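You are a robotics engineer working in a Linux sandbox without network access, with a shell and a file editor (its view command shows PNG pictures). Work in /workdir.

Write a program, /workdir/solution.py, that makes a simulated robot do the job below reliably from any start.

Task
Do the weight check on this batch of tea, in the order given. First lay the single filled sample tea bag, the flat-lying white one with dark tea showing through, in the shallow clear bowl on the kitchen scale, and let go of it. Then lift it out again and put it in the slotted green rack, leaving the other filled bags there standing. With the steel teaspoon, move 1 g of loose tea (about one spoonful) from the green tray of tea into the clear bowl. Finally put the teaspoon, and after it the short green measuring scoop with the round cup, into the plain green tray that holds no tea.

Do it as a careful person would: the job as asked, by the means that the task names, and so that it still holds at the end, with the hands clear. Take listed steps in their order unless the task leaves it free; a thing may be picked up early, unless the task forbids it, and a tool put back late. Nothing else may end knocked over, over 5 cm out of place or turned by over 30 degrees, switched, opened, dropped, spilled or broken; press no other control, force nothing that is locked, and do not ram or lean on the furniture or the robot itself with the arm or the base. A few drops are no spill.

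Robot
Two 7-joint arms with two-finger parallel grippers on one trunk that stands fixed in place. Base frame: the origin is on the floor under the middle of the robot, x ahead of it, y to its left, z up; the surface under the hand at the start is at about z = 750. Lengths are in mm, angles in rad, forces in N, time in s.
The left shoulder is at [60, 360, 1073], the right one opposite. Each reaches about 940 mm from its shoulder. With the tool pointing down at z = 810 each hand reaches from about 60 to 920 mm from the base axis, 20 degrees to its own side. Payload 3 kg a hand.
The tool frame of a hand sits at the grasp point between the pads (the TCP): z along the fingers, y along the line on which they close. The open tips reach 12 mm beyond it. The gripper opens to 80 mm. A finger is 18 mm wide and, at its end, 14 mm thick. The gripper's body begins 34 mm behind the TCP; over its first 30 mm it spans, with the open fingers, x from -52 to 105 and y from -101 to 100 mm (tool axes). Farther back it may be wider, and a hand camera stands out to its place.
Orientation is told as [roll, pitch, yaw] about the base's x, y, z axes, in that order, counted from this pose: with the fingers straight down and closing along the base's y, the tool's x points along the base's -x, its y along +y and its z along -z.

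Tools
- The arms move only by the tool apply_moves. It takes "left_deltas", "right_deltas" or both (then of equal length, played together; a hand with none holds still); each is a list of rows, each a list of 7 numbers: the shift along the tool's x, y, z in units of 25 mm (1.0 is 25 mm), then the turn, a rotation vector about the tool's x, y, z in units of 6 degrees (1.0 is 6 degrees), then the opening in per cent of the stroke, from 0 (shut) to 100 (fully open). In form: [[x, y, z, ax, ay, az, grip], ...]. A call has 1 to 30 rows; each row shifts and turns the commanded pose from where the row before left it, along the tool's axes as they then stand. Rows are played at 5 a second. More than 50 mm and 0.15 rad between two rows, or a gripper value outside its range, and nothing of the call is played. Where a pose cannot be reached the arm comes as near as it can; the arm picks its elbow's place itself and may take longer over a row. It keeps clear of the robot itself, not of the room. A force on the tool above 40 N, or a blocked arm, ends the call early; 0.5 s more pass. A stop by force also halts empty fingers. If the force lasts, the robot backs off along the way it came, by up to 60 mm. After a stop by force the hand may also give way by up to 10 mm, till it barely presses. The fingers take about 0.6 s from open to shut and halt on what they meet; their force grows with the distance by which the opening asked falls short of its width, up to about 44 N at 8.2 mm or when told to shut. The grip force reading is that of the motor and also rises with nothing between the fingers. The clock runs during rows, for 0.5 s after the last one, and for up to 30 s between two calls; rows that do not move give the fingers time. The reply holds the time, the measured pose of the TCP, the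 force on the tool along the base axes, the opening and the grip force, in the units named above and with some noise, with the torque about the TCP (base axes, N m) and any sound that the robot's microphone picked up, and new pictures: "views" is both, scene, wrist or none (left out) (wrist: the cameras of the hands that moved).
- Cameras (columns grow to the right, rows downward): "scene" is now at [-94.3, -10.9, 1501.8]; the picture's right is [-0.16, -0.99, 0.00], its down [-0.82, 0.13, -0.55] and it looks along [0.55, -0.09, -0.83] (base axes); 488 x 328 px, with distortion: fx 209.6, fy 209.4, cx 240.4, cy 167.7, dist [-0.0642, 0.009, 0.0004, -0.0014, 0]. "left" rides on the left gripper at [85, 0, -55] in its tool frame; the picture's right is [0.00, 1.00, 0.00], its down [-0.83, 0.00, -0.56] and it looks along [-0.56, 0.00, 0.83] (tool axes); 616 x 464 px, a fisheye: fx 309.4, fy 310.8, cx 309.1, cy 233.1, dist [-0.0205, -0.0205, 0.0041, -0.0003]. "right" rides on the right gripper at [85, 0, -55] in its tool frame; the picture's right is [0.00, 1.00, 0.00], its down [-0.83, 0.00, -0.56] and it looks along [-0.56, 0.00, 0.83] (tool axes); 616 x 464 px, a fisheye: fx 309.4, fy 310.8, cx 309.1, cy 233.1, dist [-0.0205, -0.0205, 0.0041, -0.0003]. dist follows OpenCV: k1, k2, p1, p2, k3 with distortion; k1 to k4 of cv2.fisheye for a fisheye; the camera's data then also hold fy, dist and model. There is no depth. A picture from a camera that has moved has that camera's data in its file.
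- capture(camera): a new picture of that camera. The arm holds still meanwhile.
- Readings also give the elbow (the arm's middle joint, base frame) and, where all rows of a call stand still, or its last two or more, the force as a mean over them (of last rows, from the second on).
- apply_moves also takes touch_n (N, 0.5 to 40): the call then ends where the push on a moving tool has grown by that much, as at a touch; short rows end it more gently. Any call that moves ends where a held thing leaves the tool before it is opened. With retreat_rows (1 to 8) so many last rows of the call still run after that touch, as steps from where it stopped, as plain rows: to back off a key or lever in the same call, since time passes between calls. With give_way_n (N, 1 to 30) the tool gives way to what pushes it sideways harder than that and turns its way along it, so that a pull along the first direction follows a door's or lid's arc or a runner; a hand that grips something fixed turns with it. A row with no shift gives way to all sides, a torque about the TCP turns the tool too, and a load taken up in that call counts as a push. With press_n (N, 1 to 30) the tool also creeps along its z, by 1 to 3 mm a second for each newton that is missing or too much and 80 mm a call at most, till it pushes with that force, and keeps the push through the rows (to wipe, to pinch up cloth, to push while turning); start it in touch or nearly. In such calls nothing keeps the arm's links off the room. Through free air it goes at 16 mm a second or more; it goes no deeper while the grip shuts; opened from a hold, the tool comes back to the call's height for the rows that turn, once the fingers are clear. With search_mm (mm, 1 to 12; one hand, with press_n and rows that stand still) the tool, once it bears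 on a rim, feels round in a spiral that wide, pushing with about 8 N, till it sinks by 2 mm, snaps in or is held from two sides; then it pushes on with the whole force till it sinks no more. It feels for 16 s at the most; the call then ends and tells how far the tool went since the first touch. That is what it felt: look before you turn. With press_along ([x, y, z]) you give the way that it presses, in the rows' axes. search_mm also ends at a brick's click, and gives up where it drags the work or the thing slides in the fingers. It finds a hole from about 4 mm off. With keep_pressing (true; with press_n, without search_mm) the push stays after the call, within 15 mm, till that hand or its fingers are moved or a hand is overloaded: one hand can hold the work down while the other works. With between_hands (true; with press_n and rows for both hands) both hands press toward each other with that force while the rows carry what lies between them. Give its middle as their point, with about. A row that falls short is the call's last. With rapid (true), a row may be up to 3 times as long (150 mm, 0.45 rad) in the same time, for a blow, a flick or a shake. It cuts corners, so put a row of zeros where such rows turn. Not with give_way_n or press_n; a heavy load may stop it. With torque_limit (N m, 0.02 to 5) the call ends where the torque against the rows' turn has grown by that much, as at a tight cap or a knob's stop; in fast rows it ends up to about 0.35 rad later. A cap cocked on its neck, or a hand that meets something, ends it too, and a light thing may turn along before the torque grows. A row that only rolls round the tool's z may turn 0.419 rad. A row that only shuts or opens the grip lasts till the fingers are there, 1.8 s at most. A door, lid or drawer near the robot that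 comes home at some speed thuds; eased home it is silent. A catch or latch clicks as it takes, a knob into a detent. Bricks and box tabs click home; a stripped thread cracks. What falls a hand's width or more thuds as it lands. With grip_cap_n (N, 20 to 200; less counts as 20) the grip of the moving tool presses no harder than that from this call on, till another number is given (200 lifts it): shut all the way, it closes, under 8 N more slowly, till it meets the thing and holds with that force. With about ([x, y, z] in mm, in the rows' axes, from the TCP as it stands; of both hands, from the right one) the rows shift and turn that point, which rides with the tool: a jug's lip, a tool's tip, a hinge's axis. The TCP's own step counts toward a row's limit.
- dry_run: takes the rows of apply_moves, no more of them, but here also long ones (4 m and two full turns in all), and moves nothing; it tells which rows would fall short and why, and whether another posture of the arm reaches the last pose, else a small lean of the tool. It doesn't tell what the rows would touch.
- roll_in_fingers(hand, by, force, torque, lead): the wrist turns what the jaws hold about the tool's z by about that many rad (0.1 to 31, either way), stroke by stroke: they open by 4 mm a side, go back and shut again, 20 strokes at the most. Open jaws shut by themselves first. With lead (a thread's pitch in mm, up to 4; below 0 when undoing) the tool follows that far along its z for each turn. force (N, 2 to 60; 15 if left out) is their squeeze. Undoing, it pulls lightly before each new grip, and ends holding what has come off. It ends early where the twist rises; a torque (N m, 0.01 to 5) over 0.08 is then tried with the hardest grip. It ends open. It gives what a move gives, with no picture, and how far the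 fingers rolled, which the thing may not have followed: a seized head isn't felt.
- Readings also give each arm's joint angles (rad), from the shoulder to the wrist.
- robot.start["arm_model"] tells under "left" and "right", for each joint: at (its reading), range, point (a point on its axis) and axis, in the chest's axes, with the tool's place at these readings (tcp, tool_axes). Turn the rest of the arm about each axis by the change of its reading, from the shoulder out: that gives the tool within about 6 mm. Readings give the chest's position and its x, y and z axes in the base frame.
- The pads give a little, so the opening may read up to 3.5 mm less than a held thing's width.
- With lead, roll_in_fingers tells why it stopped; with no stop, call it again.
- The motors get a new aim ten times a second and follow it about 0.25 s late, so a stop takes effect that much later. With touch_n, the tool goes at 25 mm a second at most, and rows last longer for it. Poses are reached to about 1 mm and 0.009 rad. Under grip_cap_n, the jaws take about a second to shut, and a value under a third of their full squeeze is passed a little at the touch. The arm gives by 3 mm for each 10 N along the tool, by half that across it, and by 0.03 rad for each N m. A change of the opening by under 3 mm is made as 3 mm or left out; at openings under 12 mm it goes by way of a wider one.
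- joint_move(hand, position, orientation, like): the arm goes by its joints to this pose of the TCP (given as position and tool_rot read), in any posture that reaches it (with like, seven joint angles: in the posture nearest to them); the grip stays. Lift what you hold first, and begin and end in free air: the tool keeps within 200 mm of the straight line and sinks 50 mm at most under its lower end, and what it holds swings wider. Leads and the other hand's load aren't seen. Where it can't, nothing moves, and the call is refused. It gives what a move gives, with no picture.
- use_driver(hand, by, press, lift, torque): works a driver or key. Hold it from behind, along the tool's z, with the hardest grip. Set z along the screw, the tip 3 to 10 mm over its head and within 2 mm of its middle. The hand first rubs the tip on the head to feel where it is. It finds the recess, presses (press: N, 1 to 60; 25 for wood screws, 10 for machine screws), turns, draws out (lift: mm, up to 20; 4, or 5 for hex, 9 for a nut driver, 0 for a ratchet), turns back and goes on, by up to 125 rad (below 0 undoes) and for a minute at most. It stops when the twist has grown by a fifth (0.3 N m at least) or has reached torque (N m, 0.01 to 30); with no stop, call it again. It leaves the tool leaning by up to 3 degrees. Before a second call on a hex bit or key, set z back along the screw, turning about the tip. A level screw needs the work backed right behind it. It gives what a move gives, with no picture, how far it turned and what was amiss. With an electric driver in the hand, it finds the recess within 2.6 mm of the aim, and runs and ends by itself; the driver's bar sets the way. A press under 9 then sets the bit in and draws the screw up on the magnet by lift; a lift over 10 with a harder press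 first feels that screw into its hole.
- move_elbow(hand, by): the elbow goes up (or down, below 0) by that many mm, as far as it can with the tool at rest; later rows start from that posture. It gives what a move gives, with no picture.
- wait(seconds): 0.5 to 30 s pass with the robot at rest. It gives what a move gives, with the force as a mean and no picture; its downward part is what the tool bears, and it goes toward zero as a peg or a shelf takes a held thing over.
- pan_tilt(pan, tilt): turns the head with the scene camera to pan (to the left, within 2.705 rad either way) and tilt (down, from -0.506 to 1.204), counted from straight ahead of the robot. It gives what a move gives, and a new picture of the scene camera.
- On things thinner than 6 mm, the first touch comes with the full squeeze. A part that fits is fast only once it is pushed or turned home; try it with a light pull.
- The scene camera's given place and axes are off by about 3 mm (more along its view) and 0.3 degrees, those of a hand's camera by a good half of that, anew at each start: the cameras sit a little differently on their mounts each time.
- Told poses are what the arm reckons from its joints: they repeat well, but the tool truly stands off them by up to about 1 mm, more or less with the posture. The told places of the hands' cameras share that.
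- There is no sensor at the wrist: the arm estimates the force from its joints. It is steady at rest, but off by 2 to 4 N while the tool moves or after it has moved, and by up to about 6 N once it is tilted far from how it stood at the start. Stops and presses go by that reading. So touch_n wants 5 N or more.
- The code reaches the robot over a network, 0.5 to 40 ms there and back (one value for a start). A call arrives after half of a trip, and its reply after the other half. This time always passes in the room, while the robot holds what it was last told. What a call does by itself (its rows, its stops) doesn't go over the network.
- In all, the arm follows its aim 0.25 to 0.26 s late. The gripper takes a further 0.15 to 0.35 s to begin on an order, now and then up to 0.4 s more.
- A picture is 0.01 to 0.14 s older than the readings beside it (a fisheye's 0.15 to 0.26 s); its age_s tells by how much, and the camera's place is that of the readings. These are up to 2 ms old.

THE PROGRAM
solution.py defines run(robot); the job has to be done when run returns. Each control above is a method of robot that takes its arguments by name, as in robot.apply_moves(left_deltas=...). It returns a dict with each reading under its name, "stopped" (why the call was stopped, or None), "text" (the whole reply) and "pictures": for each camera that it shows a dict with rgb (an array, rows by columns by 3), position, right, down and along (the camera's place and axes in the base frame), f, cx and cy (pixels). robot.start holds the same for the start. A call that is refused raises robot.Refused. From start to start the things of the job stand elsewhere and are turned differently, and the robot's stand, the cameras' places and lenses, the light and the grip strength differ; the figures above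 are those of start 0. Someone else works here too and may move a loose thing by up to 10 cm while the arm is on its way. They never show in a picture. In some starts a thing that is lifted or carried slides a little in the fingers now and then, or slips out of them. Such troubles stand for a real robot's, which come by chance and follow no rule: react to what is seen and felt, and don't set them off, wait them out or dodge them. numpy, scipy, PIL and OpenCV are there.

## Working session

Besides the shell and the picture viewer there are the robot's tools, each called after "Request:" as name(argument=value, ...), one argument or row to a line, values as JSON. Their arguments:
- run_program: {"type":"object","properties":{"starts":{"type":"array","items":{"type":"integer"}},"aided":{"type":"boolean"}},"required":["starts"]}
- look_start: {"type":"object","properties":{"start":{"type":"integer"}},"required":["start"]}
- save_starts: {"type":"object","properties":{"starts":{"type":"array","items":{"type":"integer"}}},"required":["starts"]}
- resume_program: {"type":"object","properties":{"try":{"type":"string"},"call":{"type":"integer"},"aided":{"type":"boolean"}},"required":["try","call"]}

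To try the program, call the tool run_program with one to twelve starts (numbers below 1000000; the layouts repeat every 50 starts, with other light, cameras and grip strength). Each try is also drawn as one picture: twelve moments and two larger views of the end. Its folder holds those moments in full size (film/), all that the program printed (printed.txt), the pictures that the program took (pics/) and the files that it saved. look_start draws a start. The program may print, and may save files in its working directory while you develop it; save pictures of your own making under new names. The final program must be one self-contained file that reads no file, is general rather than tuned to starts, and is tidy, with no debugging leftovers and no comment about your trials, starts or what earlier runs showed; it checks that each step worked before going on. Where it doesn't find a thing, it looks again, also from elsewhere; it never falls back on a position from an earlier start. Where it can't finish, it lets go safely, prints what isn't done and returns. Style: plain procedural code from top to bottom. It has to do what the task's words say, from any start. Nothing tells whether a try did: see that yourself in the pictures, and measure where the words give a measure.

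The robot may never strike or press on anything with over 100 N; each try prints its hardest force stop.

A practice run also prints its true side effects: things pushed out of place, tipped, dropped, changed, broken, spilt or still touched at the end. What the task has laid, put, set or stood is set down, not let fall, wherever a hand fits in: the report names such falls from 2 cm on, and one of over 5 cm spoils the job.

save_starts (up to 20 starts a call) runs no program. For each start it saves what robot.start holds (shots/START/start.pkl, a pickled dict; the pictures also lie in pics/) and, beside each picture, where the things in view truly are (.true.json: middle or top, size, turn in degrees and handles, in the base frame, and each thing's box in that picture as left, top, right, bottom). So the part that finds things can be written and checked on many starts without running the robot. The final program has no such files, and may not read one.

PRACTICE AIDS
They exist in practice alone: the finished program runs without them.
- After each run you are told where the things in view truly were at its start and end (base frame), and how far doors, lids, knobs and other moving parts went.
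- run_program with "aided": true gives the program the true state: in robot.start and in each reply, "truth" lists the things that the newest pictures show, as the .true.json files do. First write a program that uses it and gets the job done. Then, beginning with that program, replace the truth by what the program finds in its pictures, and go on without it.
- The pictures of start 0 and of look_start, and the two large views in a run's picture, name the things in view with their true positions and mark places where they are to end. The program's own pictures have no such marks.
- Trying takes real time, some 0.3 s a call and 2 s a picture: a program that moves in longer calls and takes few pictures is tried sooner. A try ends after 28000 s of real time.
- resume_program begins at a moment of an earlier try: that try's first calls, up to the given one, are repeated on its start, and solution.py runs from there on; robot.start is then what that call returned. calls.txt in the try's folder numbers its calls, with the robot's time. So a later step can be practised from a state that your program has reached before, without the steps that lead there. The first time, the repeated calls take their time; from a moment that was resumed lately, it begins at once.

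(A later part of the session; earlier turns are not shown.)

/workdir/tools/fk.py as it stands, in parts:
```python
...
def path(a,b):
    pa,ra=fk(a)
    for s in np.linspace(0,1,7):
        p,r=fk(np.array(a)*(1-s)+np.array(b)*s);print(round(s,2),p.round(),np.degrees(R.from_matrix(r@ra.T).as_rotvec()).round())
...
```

```bash
cd /workdir; cp dev/solution_clean_v6.py solution.py; diff dev/solution_clean_v5.py dev/solution_clean_v6.py; awk 'length>120' solution.py | head; wc solution.py; ls runs | tail -15; grep -E "pic bag|pick_up bag|set_down" runs/093_start617/log.txt | head -40
```

```text
519a520,526
> def hangs_over_rim(picture, bag, containers):
>     """Whether the empty end of a bag at this pose shows beyond the bowl's rim, away from the basket's white bags."""
>     end = placed(bag, lattice([-46, -42], range(-24, 25, 8), [TABLE + 72 - bag[2]]))
>     beyond = ground(containers, end, 3) < TABLE + 65
>     return np.mean(beyond * sample(picture, picture['maps']['grey'], end)) > 0.4
> 
> 
532,534c539,546
<         if kind == 'bag' and len(middle) > 3 and abs(wrap(pose[3] - middle[3])) > 120:
<             # Only the tea in the bag shows against the bowl, so which end is which goes by how the bag was laid.
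<             pose = np.array([*placed(pose, [50, 0, 0]), wrap(pose[3] + 180)])
---
>         surplus = score - LEAST_LIKENESS[shape]
>         if kind == 'bag':
>             # Only the tea shows against the bowl. The empty end is on the side where it was laid, unless the bag fell.
>             swapped = np.array([*placed(pose, [50, 0, 0]), wrap(pose[3] + 180)])
>             if job.fallen and hangs_over_rim(picture, swapped, supports):
>                 found.append((swapped, surplus))
>             if len(middle) > 3 and abs(wrap(pose[3] - middle[3])) > 120:
>                 pose = swapped
536c548
<             found.append((pose, score - LEAST_LIKENESS[shape]))
---
>             found.append((pose, surplus))
 1339  8229 63655 solution.py
089_start542
089_start546
090_start506
091_start602
091_start609
091_start613
091_start617
091_start621
091_start625
091_start630
091_start636
091_start643
091_start648
092_start617
093_start617
 178.2   spot pic bag [ 736.6 -246.6  785.   175.6] 130 -> ([ 737.6 -248.3  785.   177.5] 0.47) p9 err [  1.6  -0.3 -92.5] tilt None
 191.1   spot pic bag [ 737.6 -248.3  785.   177.5] 130 -> ([ 737.7 -247.8  785.   178.1] 0.47) p12 err [  1.7   0.2 -91.9] tilt None
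 197.7     spot pic bag [ 737.7 -247.8  785.   178.1] 120 -> ([ 732.2 -246.9  785.  -138.9] 0.24) p13 err [ -3.8   0.1 -48.9] tilt None
 203.1     spot pic bag [ 732.2 -246.9  785.  -138.9] 130 -> ([ 738.  -248.1  785.   176.5] 0.45) p14 err [  2.   -0.1 -93.5] tilt None
 203.1   pick_up bag .. !! Mishap('there is no room to take the bag')
 216.9   spot pic bag [ 738.  -248.1  785.   176.5] 130 -> ([ 737.2 -247.6  785.   177.3] 0.45) p17 err [  1.2   0.4 -92.7] tilt None
 223.6     spot pic bag [ 737.2 -247.6  785.   177.3] 120 -> ([ 736.4 -252.7  785.   171.4] 0.24) p18 err [  0.4  -4.7 -98.6] tilt None
 234.5   pick_up bag .. -> None hand [ 698.8 -246.6  861.6   39.4   -0.3   -0.1] open 1.9 f 20 elbow [ 297. -324. 1295.]
 244.8    set_down [528.3  -0.9 800.    0.    0.    0. ] -> None hand [528.3  -1.  845.1  -0.    0.1  -0.1] open 32.0 f 0 elbow [ 238. -240. 1319.]
 257.7   spot pic bag [555.6 -27.6 750.  135.1] 130 -> ([ 571.   -26.6  750.  -209.3] 0.21) p21 err [   9.     0.4 -119.3] tilt None
 269.9     spot pic bag [ 571.   -26.6  750.  -209.3] 120 -> ([ 561.5  -27.8  750.  -224.3] 0.10) p22 err [  -0.5   -0.8 -134.3] tilt None
 278.5     spot pic bag [ 561.5  -27.8  750.  -224.3] 130 -> ([ 571.   -26.5  750.  -209.9] 0.22) p23 err [   9.     0.5 -119.9] tilt None
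 289.0     spot pic bag [ 571.   -26.5  750.  -209.9] 120 -> ([561.6 -27.9 750.  136.1] 0.09) p24 err [  -0.4   -0.9 -133.9] tilt None
 299.9   pick_up bag .. -> None hand [563.  -22.6 827.5 180.3  10.1   0.2] open 1.9 f 21 elbow [ 274. -276. 1305.]
 314.0   set_down [ 689.1 -260.1  806.    60.    10.     0. ] -> None hand [ 688.3 -259.5  849.9   60.3   10.1    0.5] open 32.0 f 0 elbow [ 303. -308. 1285.]
 317.7   spot pic bag [ 680.5 -264.1  785.    30.2] 130 -> ([ 679.4 -261.   785.    21.1] 0.42) p26 err [  3.4   1.  111.1] tilt None
 320.4   spot pic bag [ 680.5 -264.1  785.    30.2] 130 -> ([ 677.2 -255.8  785.    15.4] 0.42) p27 err [  1.2   6.2 105.4] tilt None
 325.8     spot pic bag [ 677.2 -255.8  785.    15.4] 120 -> ([ 676.8 -253.6  785.    22.8] 0.40) p28 err [  0.8   8.4 112.8] tilt None
 337.0   pick_up bag .. -> None hand [ 685.6 -252.4  861.8  -71.   -10.    -0.5] open 1.9 f 21 elbow [ 275. -264. 1299.]
 352.7   set_down [582.4 268.1 798.7  -0.1 -14.    5. ] -> None hand [582.5 267.5 843.1   0.3 -14.    5. ] open 32.0 f 0 elbow [ 260. -116. 1157.]
 354.5   spot pic bag [584.3 259.8 776.   90.3] 130 -> ([591.7 256.9 776.   90.4] 0.39) p30 err [   0.7    0.9 -179.6] tilt None
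 357.0   spot pic bag [584.3 259.8 776.   90.3] 130 -> ([591.7 256.7 776.   90.7] 0.39) p31 err [   0.7    0.7 -179.3] tilt None
```

Request:
run_program(
  starts=[701,706,711,717,719,724,728,733,741,746],
)

```text
start 701: the program ran to its end; ended at 403 s after 254 calls; force stops 0; side effects: none; picture: runs/094_start701/film.png
truly, at the start (base frame, mm): sample tea bag middle [590.0, 117.0, 757.0], turned -90.0 degrees; weighing bowl middle [729.0, -264.0, 801.0], turned -90.0 degrees; slotted rack middle [801.0, 315.0, 781.0], turned -90.0 degrees; teaspoon middle [552.0, -93.0, 757.0], turned -28.0 degrees; tea tray middle [802.0, -80.0, 780.0], turned -88.0 degrees; bright green tray middle [791.0, 86.0, 780.0], turned -87.0 degrees; measuring scoop middle [542.0, -209.0, 763.0], turned -22.0 degrees; filled tea bag middle [703.0, 223.0, 825.0], turned -89.0 degrees; filled tea bag middle [723.0, 224.0, 825.0], turned -90.0 degrees; filled tea bag middle [710.0, 300.0, 825.0], turned -89.0 degrees; filled tea bag middle [740.0, 223.0, 824.0], turned -89.0 degrees; filled tea bag middle [727.0, 299.0, 826.0], turned -91.0 degrees; filled tea bag middle [757.0, 222.0, 826.0], turned -90.0 degrees; filled tea bag middle [747.0, 299.0, 824.0], turned -89.0 degrees; filled tea bag middle [778.0, 223.0, 825.0], turned -91.0 degrees; filled tea bag middle [765.0, 297.0, 825.0], turned -89.0 degrees
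truly, at the end (base frame, mm): sample tea bag middle [635.0, 254.0, 781.0]; weighing bowl middle [729.0, -264.0, 801.0], turned -90.0 degrees; slotted rack middle [801.0, 315.0, 781.0], turned -90.0 degrees; teaspoon middle [750.0, 55.0, 761.0], turned 3.0 degrees; tea tray middle [802.0, -80.0, 780.0], turned -88.0 degrees; bright green tray middle [791.0, 86.0, 780.0], turned -87.0 degrees; measuring scoop middle [723.0, 92.0, 767.0], turned 39.0 degrees; tare button middle [639.0, -251.0, 772.0], slid to -0.0 (shut 0.0, open 2.0); power button middle [645.0, -231.0, 772.0], slid to -0.0 (shut 0.0, open 2.0); empty tea bag middle [676.0, -402.0, 756.0]; empty tea bag middle [677.0, -406.0, 758.0]; kitchen scale middle [706.0, -258.0, 766.0], turned -105.0 degrees; empty tea bag middle [687.0, -416.0, 757.0]; pink basket middle [747.0, -412.0, 786.0], turned -91.0 degrees; empty tea bag middle [766.0, -415.0, 797.0]; bag bundle middle [795.0, -414.0, 798.0], turned -91.0 degrees
truly, parts that move: tare button slides from 0 (shut) to 2 (open) mm: -0 at the start, -0 to -0 on the way, -0 at the end; power button slides from 0 (shut) to 2 (open) mm: -0 at the start, -0 to -0 on the way, -0 at the end
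tea in the bowl: about 1.01 g
done

start 706: the program ran to its end; ended at 527 s after 326 calls; force stops 0; side effects: none; picture: runs/094_start706/film.png
truly, at the start (base frame, mm): sample tea bag middle [540.0, 67.0, 757.0], turned -90.0 degrees; weighing bowl middle [679.0, -314.0, 801.0], turned -90.0 degrees; slotted rack middle [751.0, 265.0, 781.0], turned -90.0 degrees; teaspoon middle [469.0, -72.0, 757.0], turned 98.0 degrees; tea tray middle [752.0, -130.0, 780.0], turned -88.0 degrees; bright green tray middle [741.0, 36.0, 780.0], turned -87.0 degrees; measuring scoop middle [476.0, -275.0, 763.0], turned -108.0 degrees; filled tea bag middle [673.0, 174.0, 825.0], turned -90.0 degrees; filled tea bag middle [653.0, 173.0, 825.0], turned -89.0 degrees; filled tea bag middle [690.0, 173.0, 824.0], turned -89.0 degrees; filled tea bag middle [707.0, 172.0, 826.0], turned -90.0 degrees; filled tea bag middle [660.0, 250.0, 825.0], turned -89.0 degrees; filled tea bag middle [677.0, 249.0, 826.0], turned -91.0 degrees; filled tea bag middle [697.0, 249.0, 824.0], turned -89.0 degrees; filled tea bag middle [728.0, 173.0, 825.0], turned -91.0 degrees; filled tea bag middle [715.0, 247.0, 825.0], turned -89.0 degrees
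truly, at the end (base frame, mm): sample tea bag middle [593.0, 218.0, 781.0]; weighing bowl middle [680.0, -313.0, 801.0], turned -90.0 degrees; slotted rack middle [751.0, 266.0, 781.0], turned -90.0 degrees; teaspoon middle [769.0, 12.0, 761.0], turned 3.0 degrees; tea tray middle [752.0, -130.0, 780.0], turned -88.0 degrees; bright green tray middle [741.0, 36.0, 780.0], turned -87.0 degrees; measuring scoop middle [659.0, 25.0, 767.0], turned -123.0 degrees; tare button middle [589.0, -301.0, 772.0], slid to -0.0 (shut 0.0, open 2.0); power button middle [595.0, -281.0, 772.0], slid to -0.0 (shut 0.0, open 2.0); kitchen scale middle [656.0, -308.0, 766.0], turned -105.0 degrees; empty tea bag middle [627.0, -456.0, 758.0]; empty tea bag middle [637.0, -466.0, 757.0]; pink basket middle [697.0, -462.0, 786.0], turned -91.0 degrees; empty tea bag middle [716.0, -465.0, 797.0]; bag bundle middle [745.0, -464.0, 798.0], turned -91.0 degrees; filled tea bag middle [667.0, 324.0, 826.0], turned -89.0 degrees
truly, parts that move: tare button slides from 0 (shut) to 2 (open) mm: -0 at the start, -0 to -0 on the way, -0 at the end; power button slides from 0 (shut) to 2 (open) mm: -0 at the start, -0 to -0 on the way, -0 at the end
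tea in the bowl: about 1.01 g
done

start 711: the program ran to its end; ended at 340 s after 219 calls; force stops 0; side effects: none; picture: runs/094_start711/film.png
truly, at the start (base frame, mm): sample tea bag middle [490.0, 67.0, 757.0], turned -90.0 degrees; weighing bowl middle [629.0, -314.0, 801.0], turned -90.0 degrees; slotted rack middle [701.0, 265.0, 781.0], turned -90.0 degrees; teaspoon middle [454.0, -58.0, 757.0], turned -48.0 degrees; tea tray middle [702.0, -130.0, 780.0], turned -89.0 degrees; bright green tray middle [691.0, 36.0, 780.0], turned -87.0 degrees; measuring scoop middle [447.0, -302.0, 763.0], turned -103.0 degrees; filled tea bag middle [603.0, 173.0, 825.0], turned -89.0 degrees; filled tea bag middle [623.0, 173.0, 825.0], turned -90.0 degrees; filled tea bag middle [640.0, 173.0, 824.0], turned -89.0 degrees; filled tea bag middle [610.0, 249.0, 825.0], turned -89.0 degrees; filled tea bag middle [627.0, 249.0, 826.0], turned -91.0 degrees; filled tea bag middle [657.0, 172.0, 826.0], turned -90.0 degrees; filled tea bag middle [648.0, 249.0, 824.0], turned -89.0 degrees; filled tea bag middle [678.0, 173.0, 825.0], turned -91.0 degrees; filled tea bag middle [665.0, 247.0, 825.0], turned -89.0 degrees
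truly, at the end (base frame, mm): sample tea bag middle [540.0, 221.0, 781.0]; weighing bowl middle [629.0, -315.0, 801.0], turned -90.0 degrees; slotted rack middle [701.0, 265.0, 781.0], turned -90.0 degrees; teaspoon middle [719.0, 11.0, 761.0], turned 2.0 degrees; tea tray middle [702.0, -130.0, 780.0], turned -89.0 degrees; bright green tray middle [691.0, 36.0, 780.0], turned -87.0 degrees; measuring scoop middle [626.0, 43.0, 767.0], turned 12.0 degrees; tare button middle [539.0, -301.0, 772.0], slid to -0.0 (shut 0.0, open 2.0); power button middle [545.0, -281.0, 772.0], slid to -0.0 (shut 0.0, open 2.0); kitchen scale middle [606.0, -308.0, 766.0], turned -105.0 degrees; empty tea bag middle [576.0, -452.0, 756.0]; empty tea bag middle [577.0, -457.0, 758.0]; empty tea bag middle [587.0, -466.0, 757.0]; empty tea bag middle [666.0, -466.0, 797.0]; pink basket middle [647.0, -463.0, 786.0], turned -91.0 degrees; bag bundle middle [695.0, -464.0, 798.0], turned -91.0 degrees
truly, parts that move: power button slides from 0 (shut) to 2 (open) mm: -0 at the start, -0 to -0 on the way, -0 at the end; tare button slides from 0 (shut) to 2 (open) mm: -0 at the start, -0 to -0 on the way, -0 at the end
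tea in the bowl: about 1.09 g
done

start 717: the program ran to its end; ended at 446 s after 264 calls; force stops 0; side effects: none; picture: runs/094_start717/film.png
truly, at the start (base frame, mm): sample tea bag middle [540.0, 117.0, 757.0], turned -90.0 degrees; weighing bowl middle [679.0, -264.0, 801.0], turned -90.0 degrees; slotted rack middle [751.0, 315.0, 781.0], turned -90.0 degrees; teaspoon middle [505.0, -158.0, 757.0], turned 85.0 degrees; tea tray middle [752.0, -80.0, 780.0], turned -89.0 degrees; bright green tray middle [741.0, 86.0, 780.0], turned -87.0 degrees; measuring scoop middle [478.0, -450.0, 763.0], turned -51.0 degrees; filled tea bag middle [653.0, 223.0, 825.0], turned -89.0 degrees; tare button middle [589.0, -251.0, 772.0], slid to -0.0 (shut 0.0, open 2.0); power button middle [595.0, -231.0, 772.0], slid to -0.0 (shut 0.0, open 2.0); filled tea bag middle [673.0, 223.0, 825.0], turned -90.0 degrees; filled tea bag middle [690.0, 223.0, 824.0], turned -89.0 degrees; filled tea bag middle [660.0, 299.0, 825.0], turned -89.0 degrees; filled tea bag middle [707.0, 222.0, 826.0], turned -90.0 degrees; filled tea bag middle [677.0, 298.0, 826.0], turned -91.0 degrees; empty tea bag middle [626.0, -402.0, 756.0]
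truly, at the end (base frame, mm): sample tea bag middle [587.0, 256.0, 781.0]; weighing bowl middle [679.0, -264.0, 801.0], turned -90.0 degrees; slotted rack middle [751.0, 315.0, 781.0], turned -90.0 degrees; teaspoon middle [769.0, 63.0, 761.0], turned 3.0 degrees; tea tray middle [752.0, -80.0, 780.0], turned -89.0 degrees; bright green tray middle [741.0, 86.0, 780.0], turned -87.0 degrees; measuring scoop middle [676.0, 88.0, 767.0], turned 13.0 degrees; tare button middle [589.0, -251.0, 772.0], slid to -0.0 (shut 0.0, open 2.0); power button middle [595.0, -231.0, 772.0], slid to -0.0 (shut 0.0, open 2.0); kitchen scale middle [656.0, -258.0, 766.0], turned -105.0 degrees; empty tea bag middle [626.0, -402.0, 756.0]; empty tea bag middle [627.0, -407.0, 758.0]; empty tea bag middle [637.0, -416.0, 757.0]; pink basket middle [697.0, -413.0, 786.0], turned -91.0 degrees; empty tea bag middle [716.0, -416.0, 797.0]; bag bundle middle [745.0, -414.0, 798.0], turned -91.0 degrees
truly, parts that move: tare button slides from 0 (shut) to 2 (open) mm: -0 at the start, -0 to -0 on the way, -0 at the end; power button slides from 0 (shut) to 2 (open) mm: -0 at the start, -0 to -0 on the way, -0 at the end
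tea in the bowl: about 1.18 g
done

start 719: the program ran to its end; ended at 475 s after 285 calls; force stops 0; side effects: none; picture: runs/094_start719/film.png
truly, at the start (base frame, mm): sample tea bag middle [590.0, 17.0, 757.0], turned -90.0 degrees; weighing bowl middle [729.0, -364.0, 801.0], turned -90.0 degrees; slotted rack middle [801.0, 215.0, 781.0], turned -90.0 degrees; teaspoon middle [543.0, -162.0, 757.0], turned 4.0 degrees; tea tray middle [802.0, -180.0, 780.0], turned -89.0 degrees; bright green tray middle [791.0, -14.0, 780.0], turned -87.0 degrees; measuring scoop middle [524.0, -323.0, 763.0], turned 109.0 degrees; filled tea bag middle [703.0, 123.0, 825.0], turned -89.0 degrees; filled tea bag middle [723.0, 123.0, 825.0], turned -90.0 degrees; filled tea bag middle [710.0, 199.0, 825.0], turned -89.0 degrees; filled tea bag middle [740.0, 123.0, 824.0], turned -89.0 degrees; filled tea bag middle [727.0, 198.0, 826.0], turned -91.0 degrees; filled tea bag middle [757.0, 122.0, 826.0], turned -90.0 degrees; filled tea bag middle [748.0, 199.0, 824.0], turned -89.0 degrees; filled tea bag middle [778.0, 123.0, 825.0], turned -91.0 degrees; tare button middle [639.0, -351.0, 772.0], slid to -0.0 (shut 0.0, open 2.0)
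truly, at the end (base frame, mm): sample tea bag middle [642.0, 167.0, 782.0]; weighing bowl middle [729.0, -365.0, 801.0], turned -90.0 degrees; slotted rack middle [801.0, 215.0, 781.0], turned -90.0 degrees; teaspoon middle [810.0, -40.0, 761.0], turned 3.0 degrees; tea tray middle [802.0, -180.0, 780.0], turned -89.0 degrees; bright green tray middle [791.0, -14.0, 780.0], turned -87.0 degrees; measuring scoop middle [722.0, -5.0, 767.0], turned 57.0 degrees; tare button middle [639.0, -351.0, 772.0], slid to -0.0 (shut 0.0, open 2.0); power button middle [645.0, -331.0, 772.0], slid to -0.0 (shut 0.0, open 2.0); kitchen scale middle [706.0, -358.0, 766.0], turned -105.0 degrees; empty tea bag middle [677.0, -507.0, 758.0]; empty tea bag middle [687.0, -516.0, 757.0]; pink basket middle [747.0, -513.0, 786.0], turned -91.0 degrees; empty tea bag middle [766.0, -516.0, 797.0]
truly, parts that move: tare button slides from 0 (shut) to 2 (open) mm: -0 at the start, -0 to -0 on the way, -0 at the end; power button slides from 0 (shut) to 2 (open) mm: -0 at the start, -0 to -0 on the way, -0 at the end
tea in the bowl: about 1.09 g
done

start 724: the program ran to its end; ended at 543 s after 325 calls; force stops 0; side effects: none; picture: runs/094_start724/film.png
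truly, at the start (base frame, mm): sample tea bag middle [540.0, 67.0, 757.0], turned -90.0 degrees; weighing bowl middle [679.0, -314.0, 801.0], turned -90.0 degrees; slotted rack middle [751.0, 265.0, 781.0], turned -90.0 degrees; teaspoon middle [527.0, -57.0, 757.0], turned -74.0 degrees; tea tray middle [752.0, -130.0, 780.0], turned -88.0 degrees; bright green tray middle [741.0, 36.0, 780.0], turned -87.0 degrees; measuring scoop middle [492.0, -514.0, 763.0], turned -104.0 degrees; filled tea bag middle [653.0, 173.0, 825.0], turned -89.0 degrees; filled tea bag middle [673.0, 174.0, 825.0], turned -90.0 degrees; filled tea bag middle [690.0, 173.0, 824.0], turned -89.0 degrees; filled tea bag middle [707.0, 172.0, 826.0], turned -90.0 degrees; filled tea bag middle [728.0, 173.0, 825.0], turned -91.0 degrees; tare button middle [589.0, -301.0, 772.0], slid to -0.0 (shut 0.0, open 2.0); filled tea bag middle [745.0, 173.0, 825.0], turned -90.0 degrees; filled tea bag middle [660.0, 250.0, 825.0], turned -89.0 degrees; power button middle [595.0, -281.0, 772.0], slid to -0.0 (shut 0.0, open 2.0)
truly, at the end (base frame, mm): sample tea bag middle [581.0, 224.0, 781.0]; weighing bowl middle [679.0, -315.0, 801.0], turned -90.0 degrees; slotted rack middle [751.0, 265.0, 781.0], turned -90.0 degrees; teaspoon middle [791.0, 33.0, 761.0], turned 8.0 degrees; tea tray middle [752.0, -130.0, 780.0], turned -88.0 degrees; bright green tray middle [741.0, 36.0, 780.0], turned -87.0 degrees; measuring scoop middle [657.0, 21.0, 767.0], turned -86.0 degrees; tare button middle [589.0, -301.0, 772.0], slid to -0.0 (shut 0.0, open 2.0); power button middle [595.0, -281.0, 772.0], slid to -0.0 (shut 0.0, open 2.0); kitchen scale middle [656.0, -308.0, 766.0], turned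 -105.0 degrees; empty tea bag middle [626.0, -452.0, 756.0]; empty tea bag middle [627.0, -457.0, 758.0]; empty tea bag middle [637.0, -466.0, 757.0]; pink basket middle [697.0, -463.0, 786.0], turned -91.0 degrees; empty tea bag middle [716.0, -465.0, 797.0]; bag bundle middle [745.0, -464.0, 798.0], turned -91.0 degrees
truly, parts that move: tare button slides from 0 (shut) to 2 (open) mm: -0 at the start, -0 to -0 on the way, -0 at the end; power button slides from 0 (shut) to 2 (open) mm: -0 at the start, -0 to -0 on the way, -0 at the end
tea in the bowl: about 1.01 g
done

start 728: the program ran to its end; ended at 765 s after 468 calls; force stops 0; side effects: none; picture: runs/094_start728/film.png
truly, at the start (base frame, mm): sample tea bag middle [490.0, 67.0, 757.0], turned -90.0 degrees; weighing bowl middle [629.0, -314.0, 801.0], turned -90.0 degrees; slotted rack middle [701.0, 265.0, 781.0], turned -90.0 degrees; teaspoon middle [433.0, -108.0, 757.0], turned 110.0 degrees; tea tray middle [702.0, -130.0, 780.0], turned -89.0 degrees; bright green tray middle [691.0, 36.0, 780.0], turned -87.0 degrees; measuring scoop middle [432.0, -552.0, 763.0], turned -104.0 degrees; empty tea bag middle [666.0, -466.0, 797.0]; tare button middle [539.0, -301.0, 772.0], slid to -0.0 (shut 0.0, open 2.0); bag bundle middle [695.0, -464.0, 798.0], turned -91.0 degrees; power button middle [545.0, -281.0, 772.0], slid to -0.0 (shut 0.0, open 2.0); kitchen scale middle [606.0, -308.0, 766.0], turned -105.0 degrees; pink basket middle [647.0, -463.0, 786.0], turned -91.0 degrees; bag bundle middle [720.0, -465.0, 798.0], turned -92.0 degrees; empty tea bag middle [577.0, -457.0, 758.0]; empty tea bag middle [576.0, -452.0, 756.0]
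truly, at the end (base frame, mm): sample tea bag middle [548.0, 215.0, 782.0]; weighing bowl middle [630.0, -315.0, 801.0], turned -90.0 degrees; slotted rack middle [701.0, 265.0, 781.0], turned -90.0 degrees; teaspoon middle [721.0, 10.0, 761.0], turned 4.0 degrees; tea tray middle [702.0, -130.0, 780.0], turned -89.0 degrees; bright green tray middle [691.0, 36.0, 780.0], turned -87.0 degrees; measuring scoop middle [600.0, 23.0, 767.0], turned -124.0 degrees; tare button middle [539.0, -301.0, 772.0], slid to -0.0 (shut 0.0, open 2.0); power button middle [545.0, -281.0, 772.0], slid to -0.0 (shut 0.0, open 2.0); kitchen scale middle [606.0, -308.0, 766.0], turned -105.0 degrees; empty tea bag middle [577.0, -457.0, 758.0]; empty tea bag middle [587.0, -466.0, 757.0]; empty tea bag middle [666.0, -466.0, 797.0]; pink basket middle [647.0, -463.0, 786.0], turned -91.0 degrees; bag bundle middle [695.0, -464.0, 798.0], turned -91.0 degrees; filled tea bag middle [617.0, 324.0, 826.0], turned -89.0 degrees
truly, parts that move: tare button slides from 0 (shut) to 2 (open) mm: -0 at the start, -0 to -0 on the way, -0 at the end; power button slides from 0 (shut) to 2 (open) mm: -0 at the start, -0 to -0 on the way, -0 at the end
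tea in the bowl: about 0.92 g
done

start 733: the program ran to its end; ended at 514 s after 323 calls; force stops 0; side effects: none; picture: runs/094_start733/film.png
truly, at the start (base frame, mm): sample tea bag middle [490.0, 17.0, 757.0], turned -90.0 degrees; weighing bowl middle [629.0, -364.0, 801.0], turned -90.0 degrees; slotted rack middle [701.0, 215.0, 781.0], turned -90.0 degrees; teaspoon middle [413.0, -201.0, 757.0], turned 89.0 degrees; tea tray middle [702.0, -180.0, 780.0], turned -88.0 degrees; bright green tray middle [691.0, -14.0, 780.0], turned -87.0 degrees; measuring scoop middle [433.0, -393.0, 763.0], turned -23.0 degrees; filled tea bag middle [603.0, 123.0, 825.0], turned -89.0 degrees; filled tea bag middle [623.0, 124.0, 825.0], turned -90.0 degrees; filled tea bag middle [640.0, 123.0, 824.0], turned -89.0 degrees; filled tea bag middle [657.0, 122.0, 826.0], turned -90.0 degrees; tare button middle [539.0, -351.0, 772.0], slid to -0.0 (shut 0.0, open 2.0); filled tea bag middle [678.0, 123.0, 825.0], turned -91.0 degrees; power button middle [545.0, -331.0, 772.0], slid to -0.0 (shut 0.0, open 2.0); filled tea bag middle [610.0, 200.0, 825.0], turned -89.0 degrees; filled tea bag middle [627.0, 199.0, 826.0], turned -91.0 degrees
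truly, at the end (base frame, mm): sample tea bag middle [547.0, 164.0, 781.0]; weighing bowl middle [629.0, -364.0, 801.0], turned -90.0 degrees; slotted rack middle [701.0, 216.0, 781.0], turned -90.0 degrees; teaspoon middle [722.0, -39.0, 761.0], turned 3.0 degrees; tea tray middle [702.0, -180.0, 780.0], turned -88.0 degrees; bright green tray middle [691.0, -14.0, 780.0], turned -87.0 degrees; measuring scoop middle [623.0, -7.0, 767.0], turned 57.0 degrees; power button middle [545.0, -331.0, 772.0], slid to -0.0 (shut 0.0, open 2.0); tare button middle [539.0, -351.0, 772.0], slid to -0.0 (shut 0.0, open 2.0); kitchen scale middle [606.0, -358.0, 766.0], turned -105.0 degrees; empty tea bag middle [576.0, -502.0, 756.0]; empty tea bag middle [577.0, -506.0, 758.0]; empty tea bag middle [587.0, -516.0, 757.0]; empty tea bag middle [666.0, -515.0, 797.0]; pink basket middle [647.0, -512.0, 786.0], turned -91.0 degrees; bag bundle middle [695.0, -514.0, 798.0], turned -91.0 degrees
truly, parts that move: tare button slides from 0 (shut) to 2 (open) mm: -0 at the start, -0 to -0 on the way, -0 at the end; power button slides from 0 (shut) to 2 (open) mm: -0 at the start, -0 to -0 on the way, -0 at the end
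tea in the bowl: about 1.01 g
done

start 741: the program ran to its end; ended at 448 s after 269 calls; force stops 0; side effects: none; picture: runs/094_start741/film.png
truly, at the start (base frame, mm): sample tea bag middle [590.0, 17.0, 757.0], turned -90.0 degrees; weighing bowl middle [729.0, -364.0, 801.0], turned -90.0 degrees; slotted rack middle [801.0, 215.0, 781.0], turned -90.0 degrees; teaspoon middle [531.0, -262.0, 757.0], turned 125.0 degrees; tea tray middle [802.0, -180.0, 780.0], turned -88.0 degrees; bright green tray middle [791.0, -14.0, 780.0], turned -87.0 degrees; measuring scoop middle [523.0, -460.0, 763.0], turned 96.0 degrees; tare button middle [639.0, -351.0, 772.0], slid to -0.0 (shut 0.0, open 2.0); power button middle [645.0, -331.0, 772.0], slid to -0.0 (shut 0.0, open 2.0); filled tea bag middle [703.0, 123.0, 825.0], turned -89.0 degrees; filled tea bag middle [723.0, 124.0, 825.0], turned -90.0 degrees; filled tea bag middle [710.0, 200.0, 825.0], turned -89.0 degrees; filled tea bag middle [740.0, 123.0, 824.0], turned -89.0 degrees; kitchen scale middle [706.0, -358.0, 766.0], turned -105.0 degrees; filled tea bag middle [727.0, 199.0, 826.0], turned -91.0 degrees; filled tea bag middle [757.0, 122.0, 826.0], turned -90.0 degrees
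truly, at the end (base frame, mm): sample tea bag middle [642.0, 168.0, 782.0]; weighing bowl middle [729.0, -365.0, 801.0], turned -90.0 degrees; slotted rack middle [801.0, 216.0, 781.0], turned -90.0 degrees; teaspoon middle [802.0, -40.0, 761.0], turned 3.0 degrees; tea tray middle [802.0, -180.0, 780.0], turned -88.0 degrees; bright green tray middle [791.0, -14.0, 780.0], turned -87.0 degrees; measuring scoop middle [705.0, -12.0, 767.0], turned 167.0 degrees; tare button middle [639.0, -351.0, 772.0], slid to -0.0 (shut 0.0, open 2.0); power button middle [645.0, -331.0, 772.0], slid to -0.0 (shut 0.0, open 2.0); kitchen scale middle [706.0, -358.0, 766.0], turned -105.0 degrees; empty tea bag middle [677.0, -506.0, 758.0]; empty tea bag middle [687.0, -516.0, 757.0]; pink basket middle [747.0, -513.0, 786.0], turned -91.0 degrees; empty tea bag middle [766.0, -515.0, 797.0]
truly, parts that move: tare button slides from 0 (shut) to 2 (open) mm: -0 at the start, -0 to -0 on the way, -0 at the end; power button slides from 0 (shut) to 2 (open) mm: -0 at the start, -0 to -0 on the way, -0 at the end
tea in the bowl: about 1.01 g
done

start 746: the program ran to its end; ended at 1424 s after 819 calls; force stops 0; side effects: none; picture: runs/094_start746/film.png
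truly, at the start (base frame, mm): sample tea bag middle [590.0, 17.0, 757.0], turned -90.0 degrees; weighing bowl middle [729.0, -364.0, 801.0], turned -90.0 degrees; slotted rack middle [801.0, 215.0, 781.0], turned -90.0 degrees; teaspoon middle [554.0, -168.0, 757.0], turned -174.0 degrees; tea tray middle [936.0, -260.0, 780.0], turned 1.0 degrees; bright green tray middle [791.0, -14.0, 780.0], turned -87.0 degrees; measuring scoop middle [527.0, -337.0, 763.0], turned 104.0 degrees; kitchen scale middle [706.0, -358.0, 766.0], turned -105.0 degrees
truly, at the end (base frame, mm): sample tea bag middle [641.0, 165.0, 781.0]; weighing bowl middle [729.0, -364.0, 801.0], turned -90.0 degrees; slotted rack middle [801.0, 216.0, 781.0], turned -90.0 degrees; teaspoon middle [801.0, -39.0, 761.0], turned 3.0 degrees; tea tray middle [890.0, -261.0, 780.0], turned 1.0 degrees; bright green tray middle [791.0, -14.0, 780.0], turned -87.0 degrees; measuring scoop middle [719.0, -3.0, 767.0], turned 75.0 degrees; kitchen scale middle [706.0, -358.0, 766.0], turned -105.0 degrees; empty tea bag middle [677.0, -506.0, 758.0]; empty tea bag middle [687.0, -516.0, 757.0]; pink basket middle [747.0, -512.0, 786.0], turned -91.0 degrees; empty tea bag middle [766.0, -515.0, 797.0]
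truly, parts that move: tare button slides from 0 (shut) to 2 (open) mm: -0 at the start, -0 to -0 on the way, -0 at the end; power button slides from 0 (shut) to 2 (open) mm: -0 at the start, -0 to -0 on the way, -0 at the end
tea in the bowl: about 0.92 g
done
```

```bash
cd /workdir; cmp solution.py dev/solution_clean_v6.py && echo same; for d in runs/094_*; do echo "== $d: $(ls $d/pics/*.png | wc -l) pics"; cat $d/printed.txt; done; ls runs/094_start701 runs/094_start701/film; ls runs/094_start701/pics | head; head -12 runs/094_start701/calls.txt | cut -c1-200; sed -n 1,60p tools/off.py
```

```text
same
== runs/094_start701: 51 pics
tea in the bowl: about 1.01 g
done
== runs/094_start706: 62 pics
tea in the bowl: about 1.01 g
done
== runs/094_start711: 45 pics
tea in the bowl: about 1.09 g
done
== runs/094_start717: 52 pics
tea in the bowl: about 1.18 g
done
== runs/094_start719: 57 pics
tea in the bowl: about 1.09 g
done
== runs/094_start724: 61 pics
tea in the bowl: about 1.01 g
done
== runs/094_start728: 81 pics
tea in the bowl: about 0.92 g
done
== runs/094_start733: 59 pics
tea in the bowl: about 1.01 g
done
== runs/094_start741: 54 pics
tea in the bowl: about 1.01 g
done
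== runs/094_start746: 153 pics
tea in the bowl: about 0.92 g
done
runs/094_start701:
calls.txt
film
film.png
pics
printed.txt
solution.py

runs/094_start701/film:
00_0s.png
01_50s.png
02_75s.png
03_93s.png
04_112s.png
05_133s.png
06_170s.png
07_203s.png
08_244s.png
09_290s.png
10_360s.png
11_403s.png
000_left.json
000_left.png
000_right.json
000_right.png
000_scene.json
000_scene.png
004_right.json
004_right.png
008_right.json
008_right.png
1 2.6 s apply_moves
2 3.9 s apply_moves
3 4.7 s apply_moves
4 4.7 s capture
5 6.9 s apply_moves
6 8.4 s apply_moves
7 8.4 s capture
8 11.0 s apply_moves
9 11.7 s apply_moves
10 11.8 s capture
11 13.2 s apply_moves
12 13.9 s apply_moves
import glob,json,numpy as np,cv2
exec(''.join(open(f).read() for f in sorted(glob.glob('/workdir/src/[a-f]_*.py'))))
np.set_printoptions(precision=1,suppress=True,linewidth=200)
def raw(d,n):
    p={k:(np.array(v) if isinstance(v,list) else v) for k,v in json.load(open(f'{d}/pics/{n:03d}_right.json')).items()}
    p['rgb']=cv2.imread(f'{d}/pics/{n:03d}_right.png')[...,::-1].copy(); return p
def pic(d,n,opening=80):
    p0=raw(d,0); g=white_balance(p0)/exposure(p0); p=raw(d,n); p['maps']=colour_maps(p,g,opening); return p
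def layout(dx,dy):
    return {k:np.array(v,float)+[dx,dy,0,0] for k,v in {'tea tray':[752,-80,750,1],'plain tray':[741,86,750,3],'rack':[588,315,750,0],'basket':[697,-412,750,-1],'bowl':[679,-264,750,0]}.items()}
```

View /workdir/runs/094_start746/film.png

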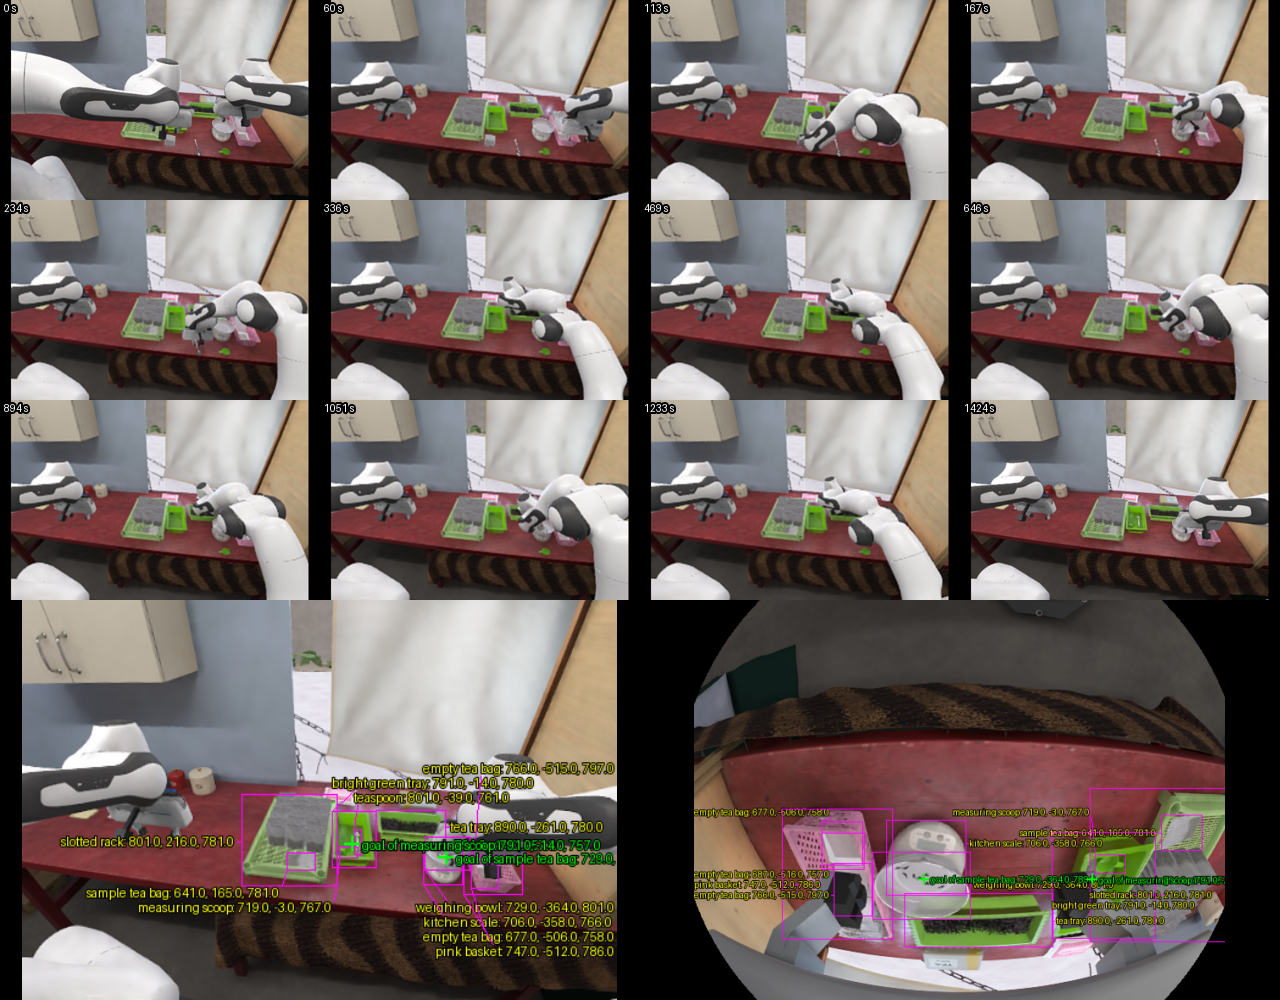

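```bash
cd /workdir; cat > tools/check094.py <<'EOF'
import glob, json, os, numpy as np, cv2
B={701:(729,-264),706:(679,-314),711:(629,-314),717:(679,-264),719:(729,-364),724:(679,-314),728:(629,-314),733:(629,-364),741:(729,-364),746:(729,-364)}
def load(f):
    p={k:(np.array(v) if isinstance(v,list) else v) for k,v in json.load(open(f)).items()}
    p['rgb']=cv2.imread(f[:-5]+'.png'); p['n']=int(os.path.basename(f).split('_')[0]); return p
def proj(p,P):
    d=P-p['position']; c=np.stack([d@p['right'],d@p['down'],d@p['along']],-1)
    r=np.hypot(c[...,0],c[...,1]); t=np.arctan2(r,c[...,2]); k=p['dist']
    td=t*(1+k[0]*t**2+k[1]*t**4+k[2]*t**6+k[3]*t**8)
    return p['f']*td*c[...,0]/(r+1e-9)+p['cx'], p.get('fy',p['f'])*td*c[...,1]/(r+1e-9)+p['cy']
def top(p,x,y,z,half,n):
    a=np.linspace(half,-half,n); X,Y=np.meshgrid(a,a,indexing='ij')
    u,v=proj(p,np.stack([x+X,y+Y,0*X+z],-1))
    return cv2.remap(p['rgb'],u.astype('f4'),v.astype('f4'),cv2.INTER_CUBIC)
def label(t,s):
    cv2.putText(t,s,(3,14),0,0.5,(0,0,255),1); return t
tea=[]; rows=[]
for s,(x,y) in B.items():
    ps=[load(f) for f in sorted(glob.glob(f'runs/094_start{s}/pics/*_right.json'))]
    ps.sort(key=lambda p:p['n'])
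    near=[p for p in ps if p['position'][0]>x-30 and np.linalg.norm(p['position']-[x,y,785])<175 and p['right'][1]<-0.5]
    if near: tea.append(label(top(near[-1],x,y,785,55,310),f"{s} #{near[-1]['n']}"))
    else: tea.append(np.zeros((310,310,3),'u1'))
    print(s,[(p['n'],*np.round(p['position']).astype(int).tolist()) for p in ps[:34]])
    over=[p for p in ps if np.hypot(*(p['position'][:2]-[x,y]))<150 and p['position'][2]<1080][:9]
    t=[label(top(p,x,y,790,85,150),f"{s} #{p['n']}") for p in over]
    rows.append(np.hstack(t+[np.zeros((150,150,3),'u1')]*(9-len(t))))
cv2.imwrite('dev/m094_tea.png',np.vstack([np.hstack(tea[:5]),np.hstack(tea[5:])]))
cv2.imwrite('dev/m094_bag.png',np.vstack(rows))
EOF
python3 tools/check094.py >/tmp/c094.txt; head -c 1500 /tmp/c094.txt; grep -n "print(" solution.py
```

```text
701 [(0, 462, -282, 1166), (4, 498, -380, 1110), (8, 615, -350, 1098), (11, 613, -29, 1096), (15, 498, -51, 1109), (18, 428, 131, 1101), (22, 726, -264, 985), (26, 726, -264, 984), (30, 696, -263, 999), (33, 563, 118, 951), (41, 618, 58, 877), (56, 705, -328, 939), (65, 702, -263, 985), (68, 702, -264, 984), (72, 419, 316, 1027), (76, 697, -263, 998), (79, 702, -268, 985), (84, 668, -328, 911), (99, 528, 254, 900), (107, 504, 259, 975), (110, 504, 258, 976), (113, 626, 88, 1069), (117, 694, -264, 998), (120, 670, -78, 1069), (123, 526, -91, 949), (127, 491, -208, 900), (132, 592, -114, 900), (143, 596, -40, 910), (147, 714, -129, 964), (158, 713, -128, 964), (164, 713, -129, 964), (170, 714, -130, 964), (175, 714, -130, 964), (181, 714, -131, 964)]
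706 [(0, 458, -279, 1192), (5, 499, -379, 1110), (8, 616, -349, 1098), (12, 613, -29, 1094), (15, 499, -50, 1110), (18, 428, 130, 1100), (22, 678, -312, 986), (26, 677, -312, 984), (30, 648, -312, 999), (33, 512, 70, 949), (39, 428, 16, 860), (54, 562, -271, 914), (63, 652, -311, 983), (66, 654, -312, 984), (70, 442, 268, 1029), (74, 650, -311, 1001), (77, 654, -306, 984), (82, 613, -358, 910), (97, 490, 230, 907), (105, 508, 221, 975), (108, 507, 221, 975), (112, 608, 39, 1070), (115, 648, -310, 999), (118, 681, -127, 1069), (122, 444, -73, 948), (125, 341, -88, 899), (130, 463, -23, 901), (144, 555, -89, 911), (147, 658, -180, 967), (158, 657, -179, 966), (164, 658, -178, 967), (171, 658, -179, 968), (177, 658, -178, 967), (182, 1217:    print(f'tea in the bowl: about {grams:.2f} g')
1316:            print(f'{step.__name__}: {mishap}')
1339:    print('not done: ' + '; '.join(text for _, text in steps) if steps else 'done')
```

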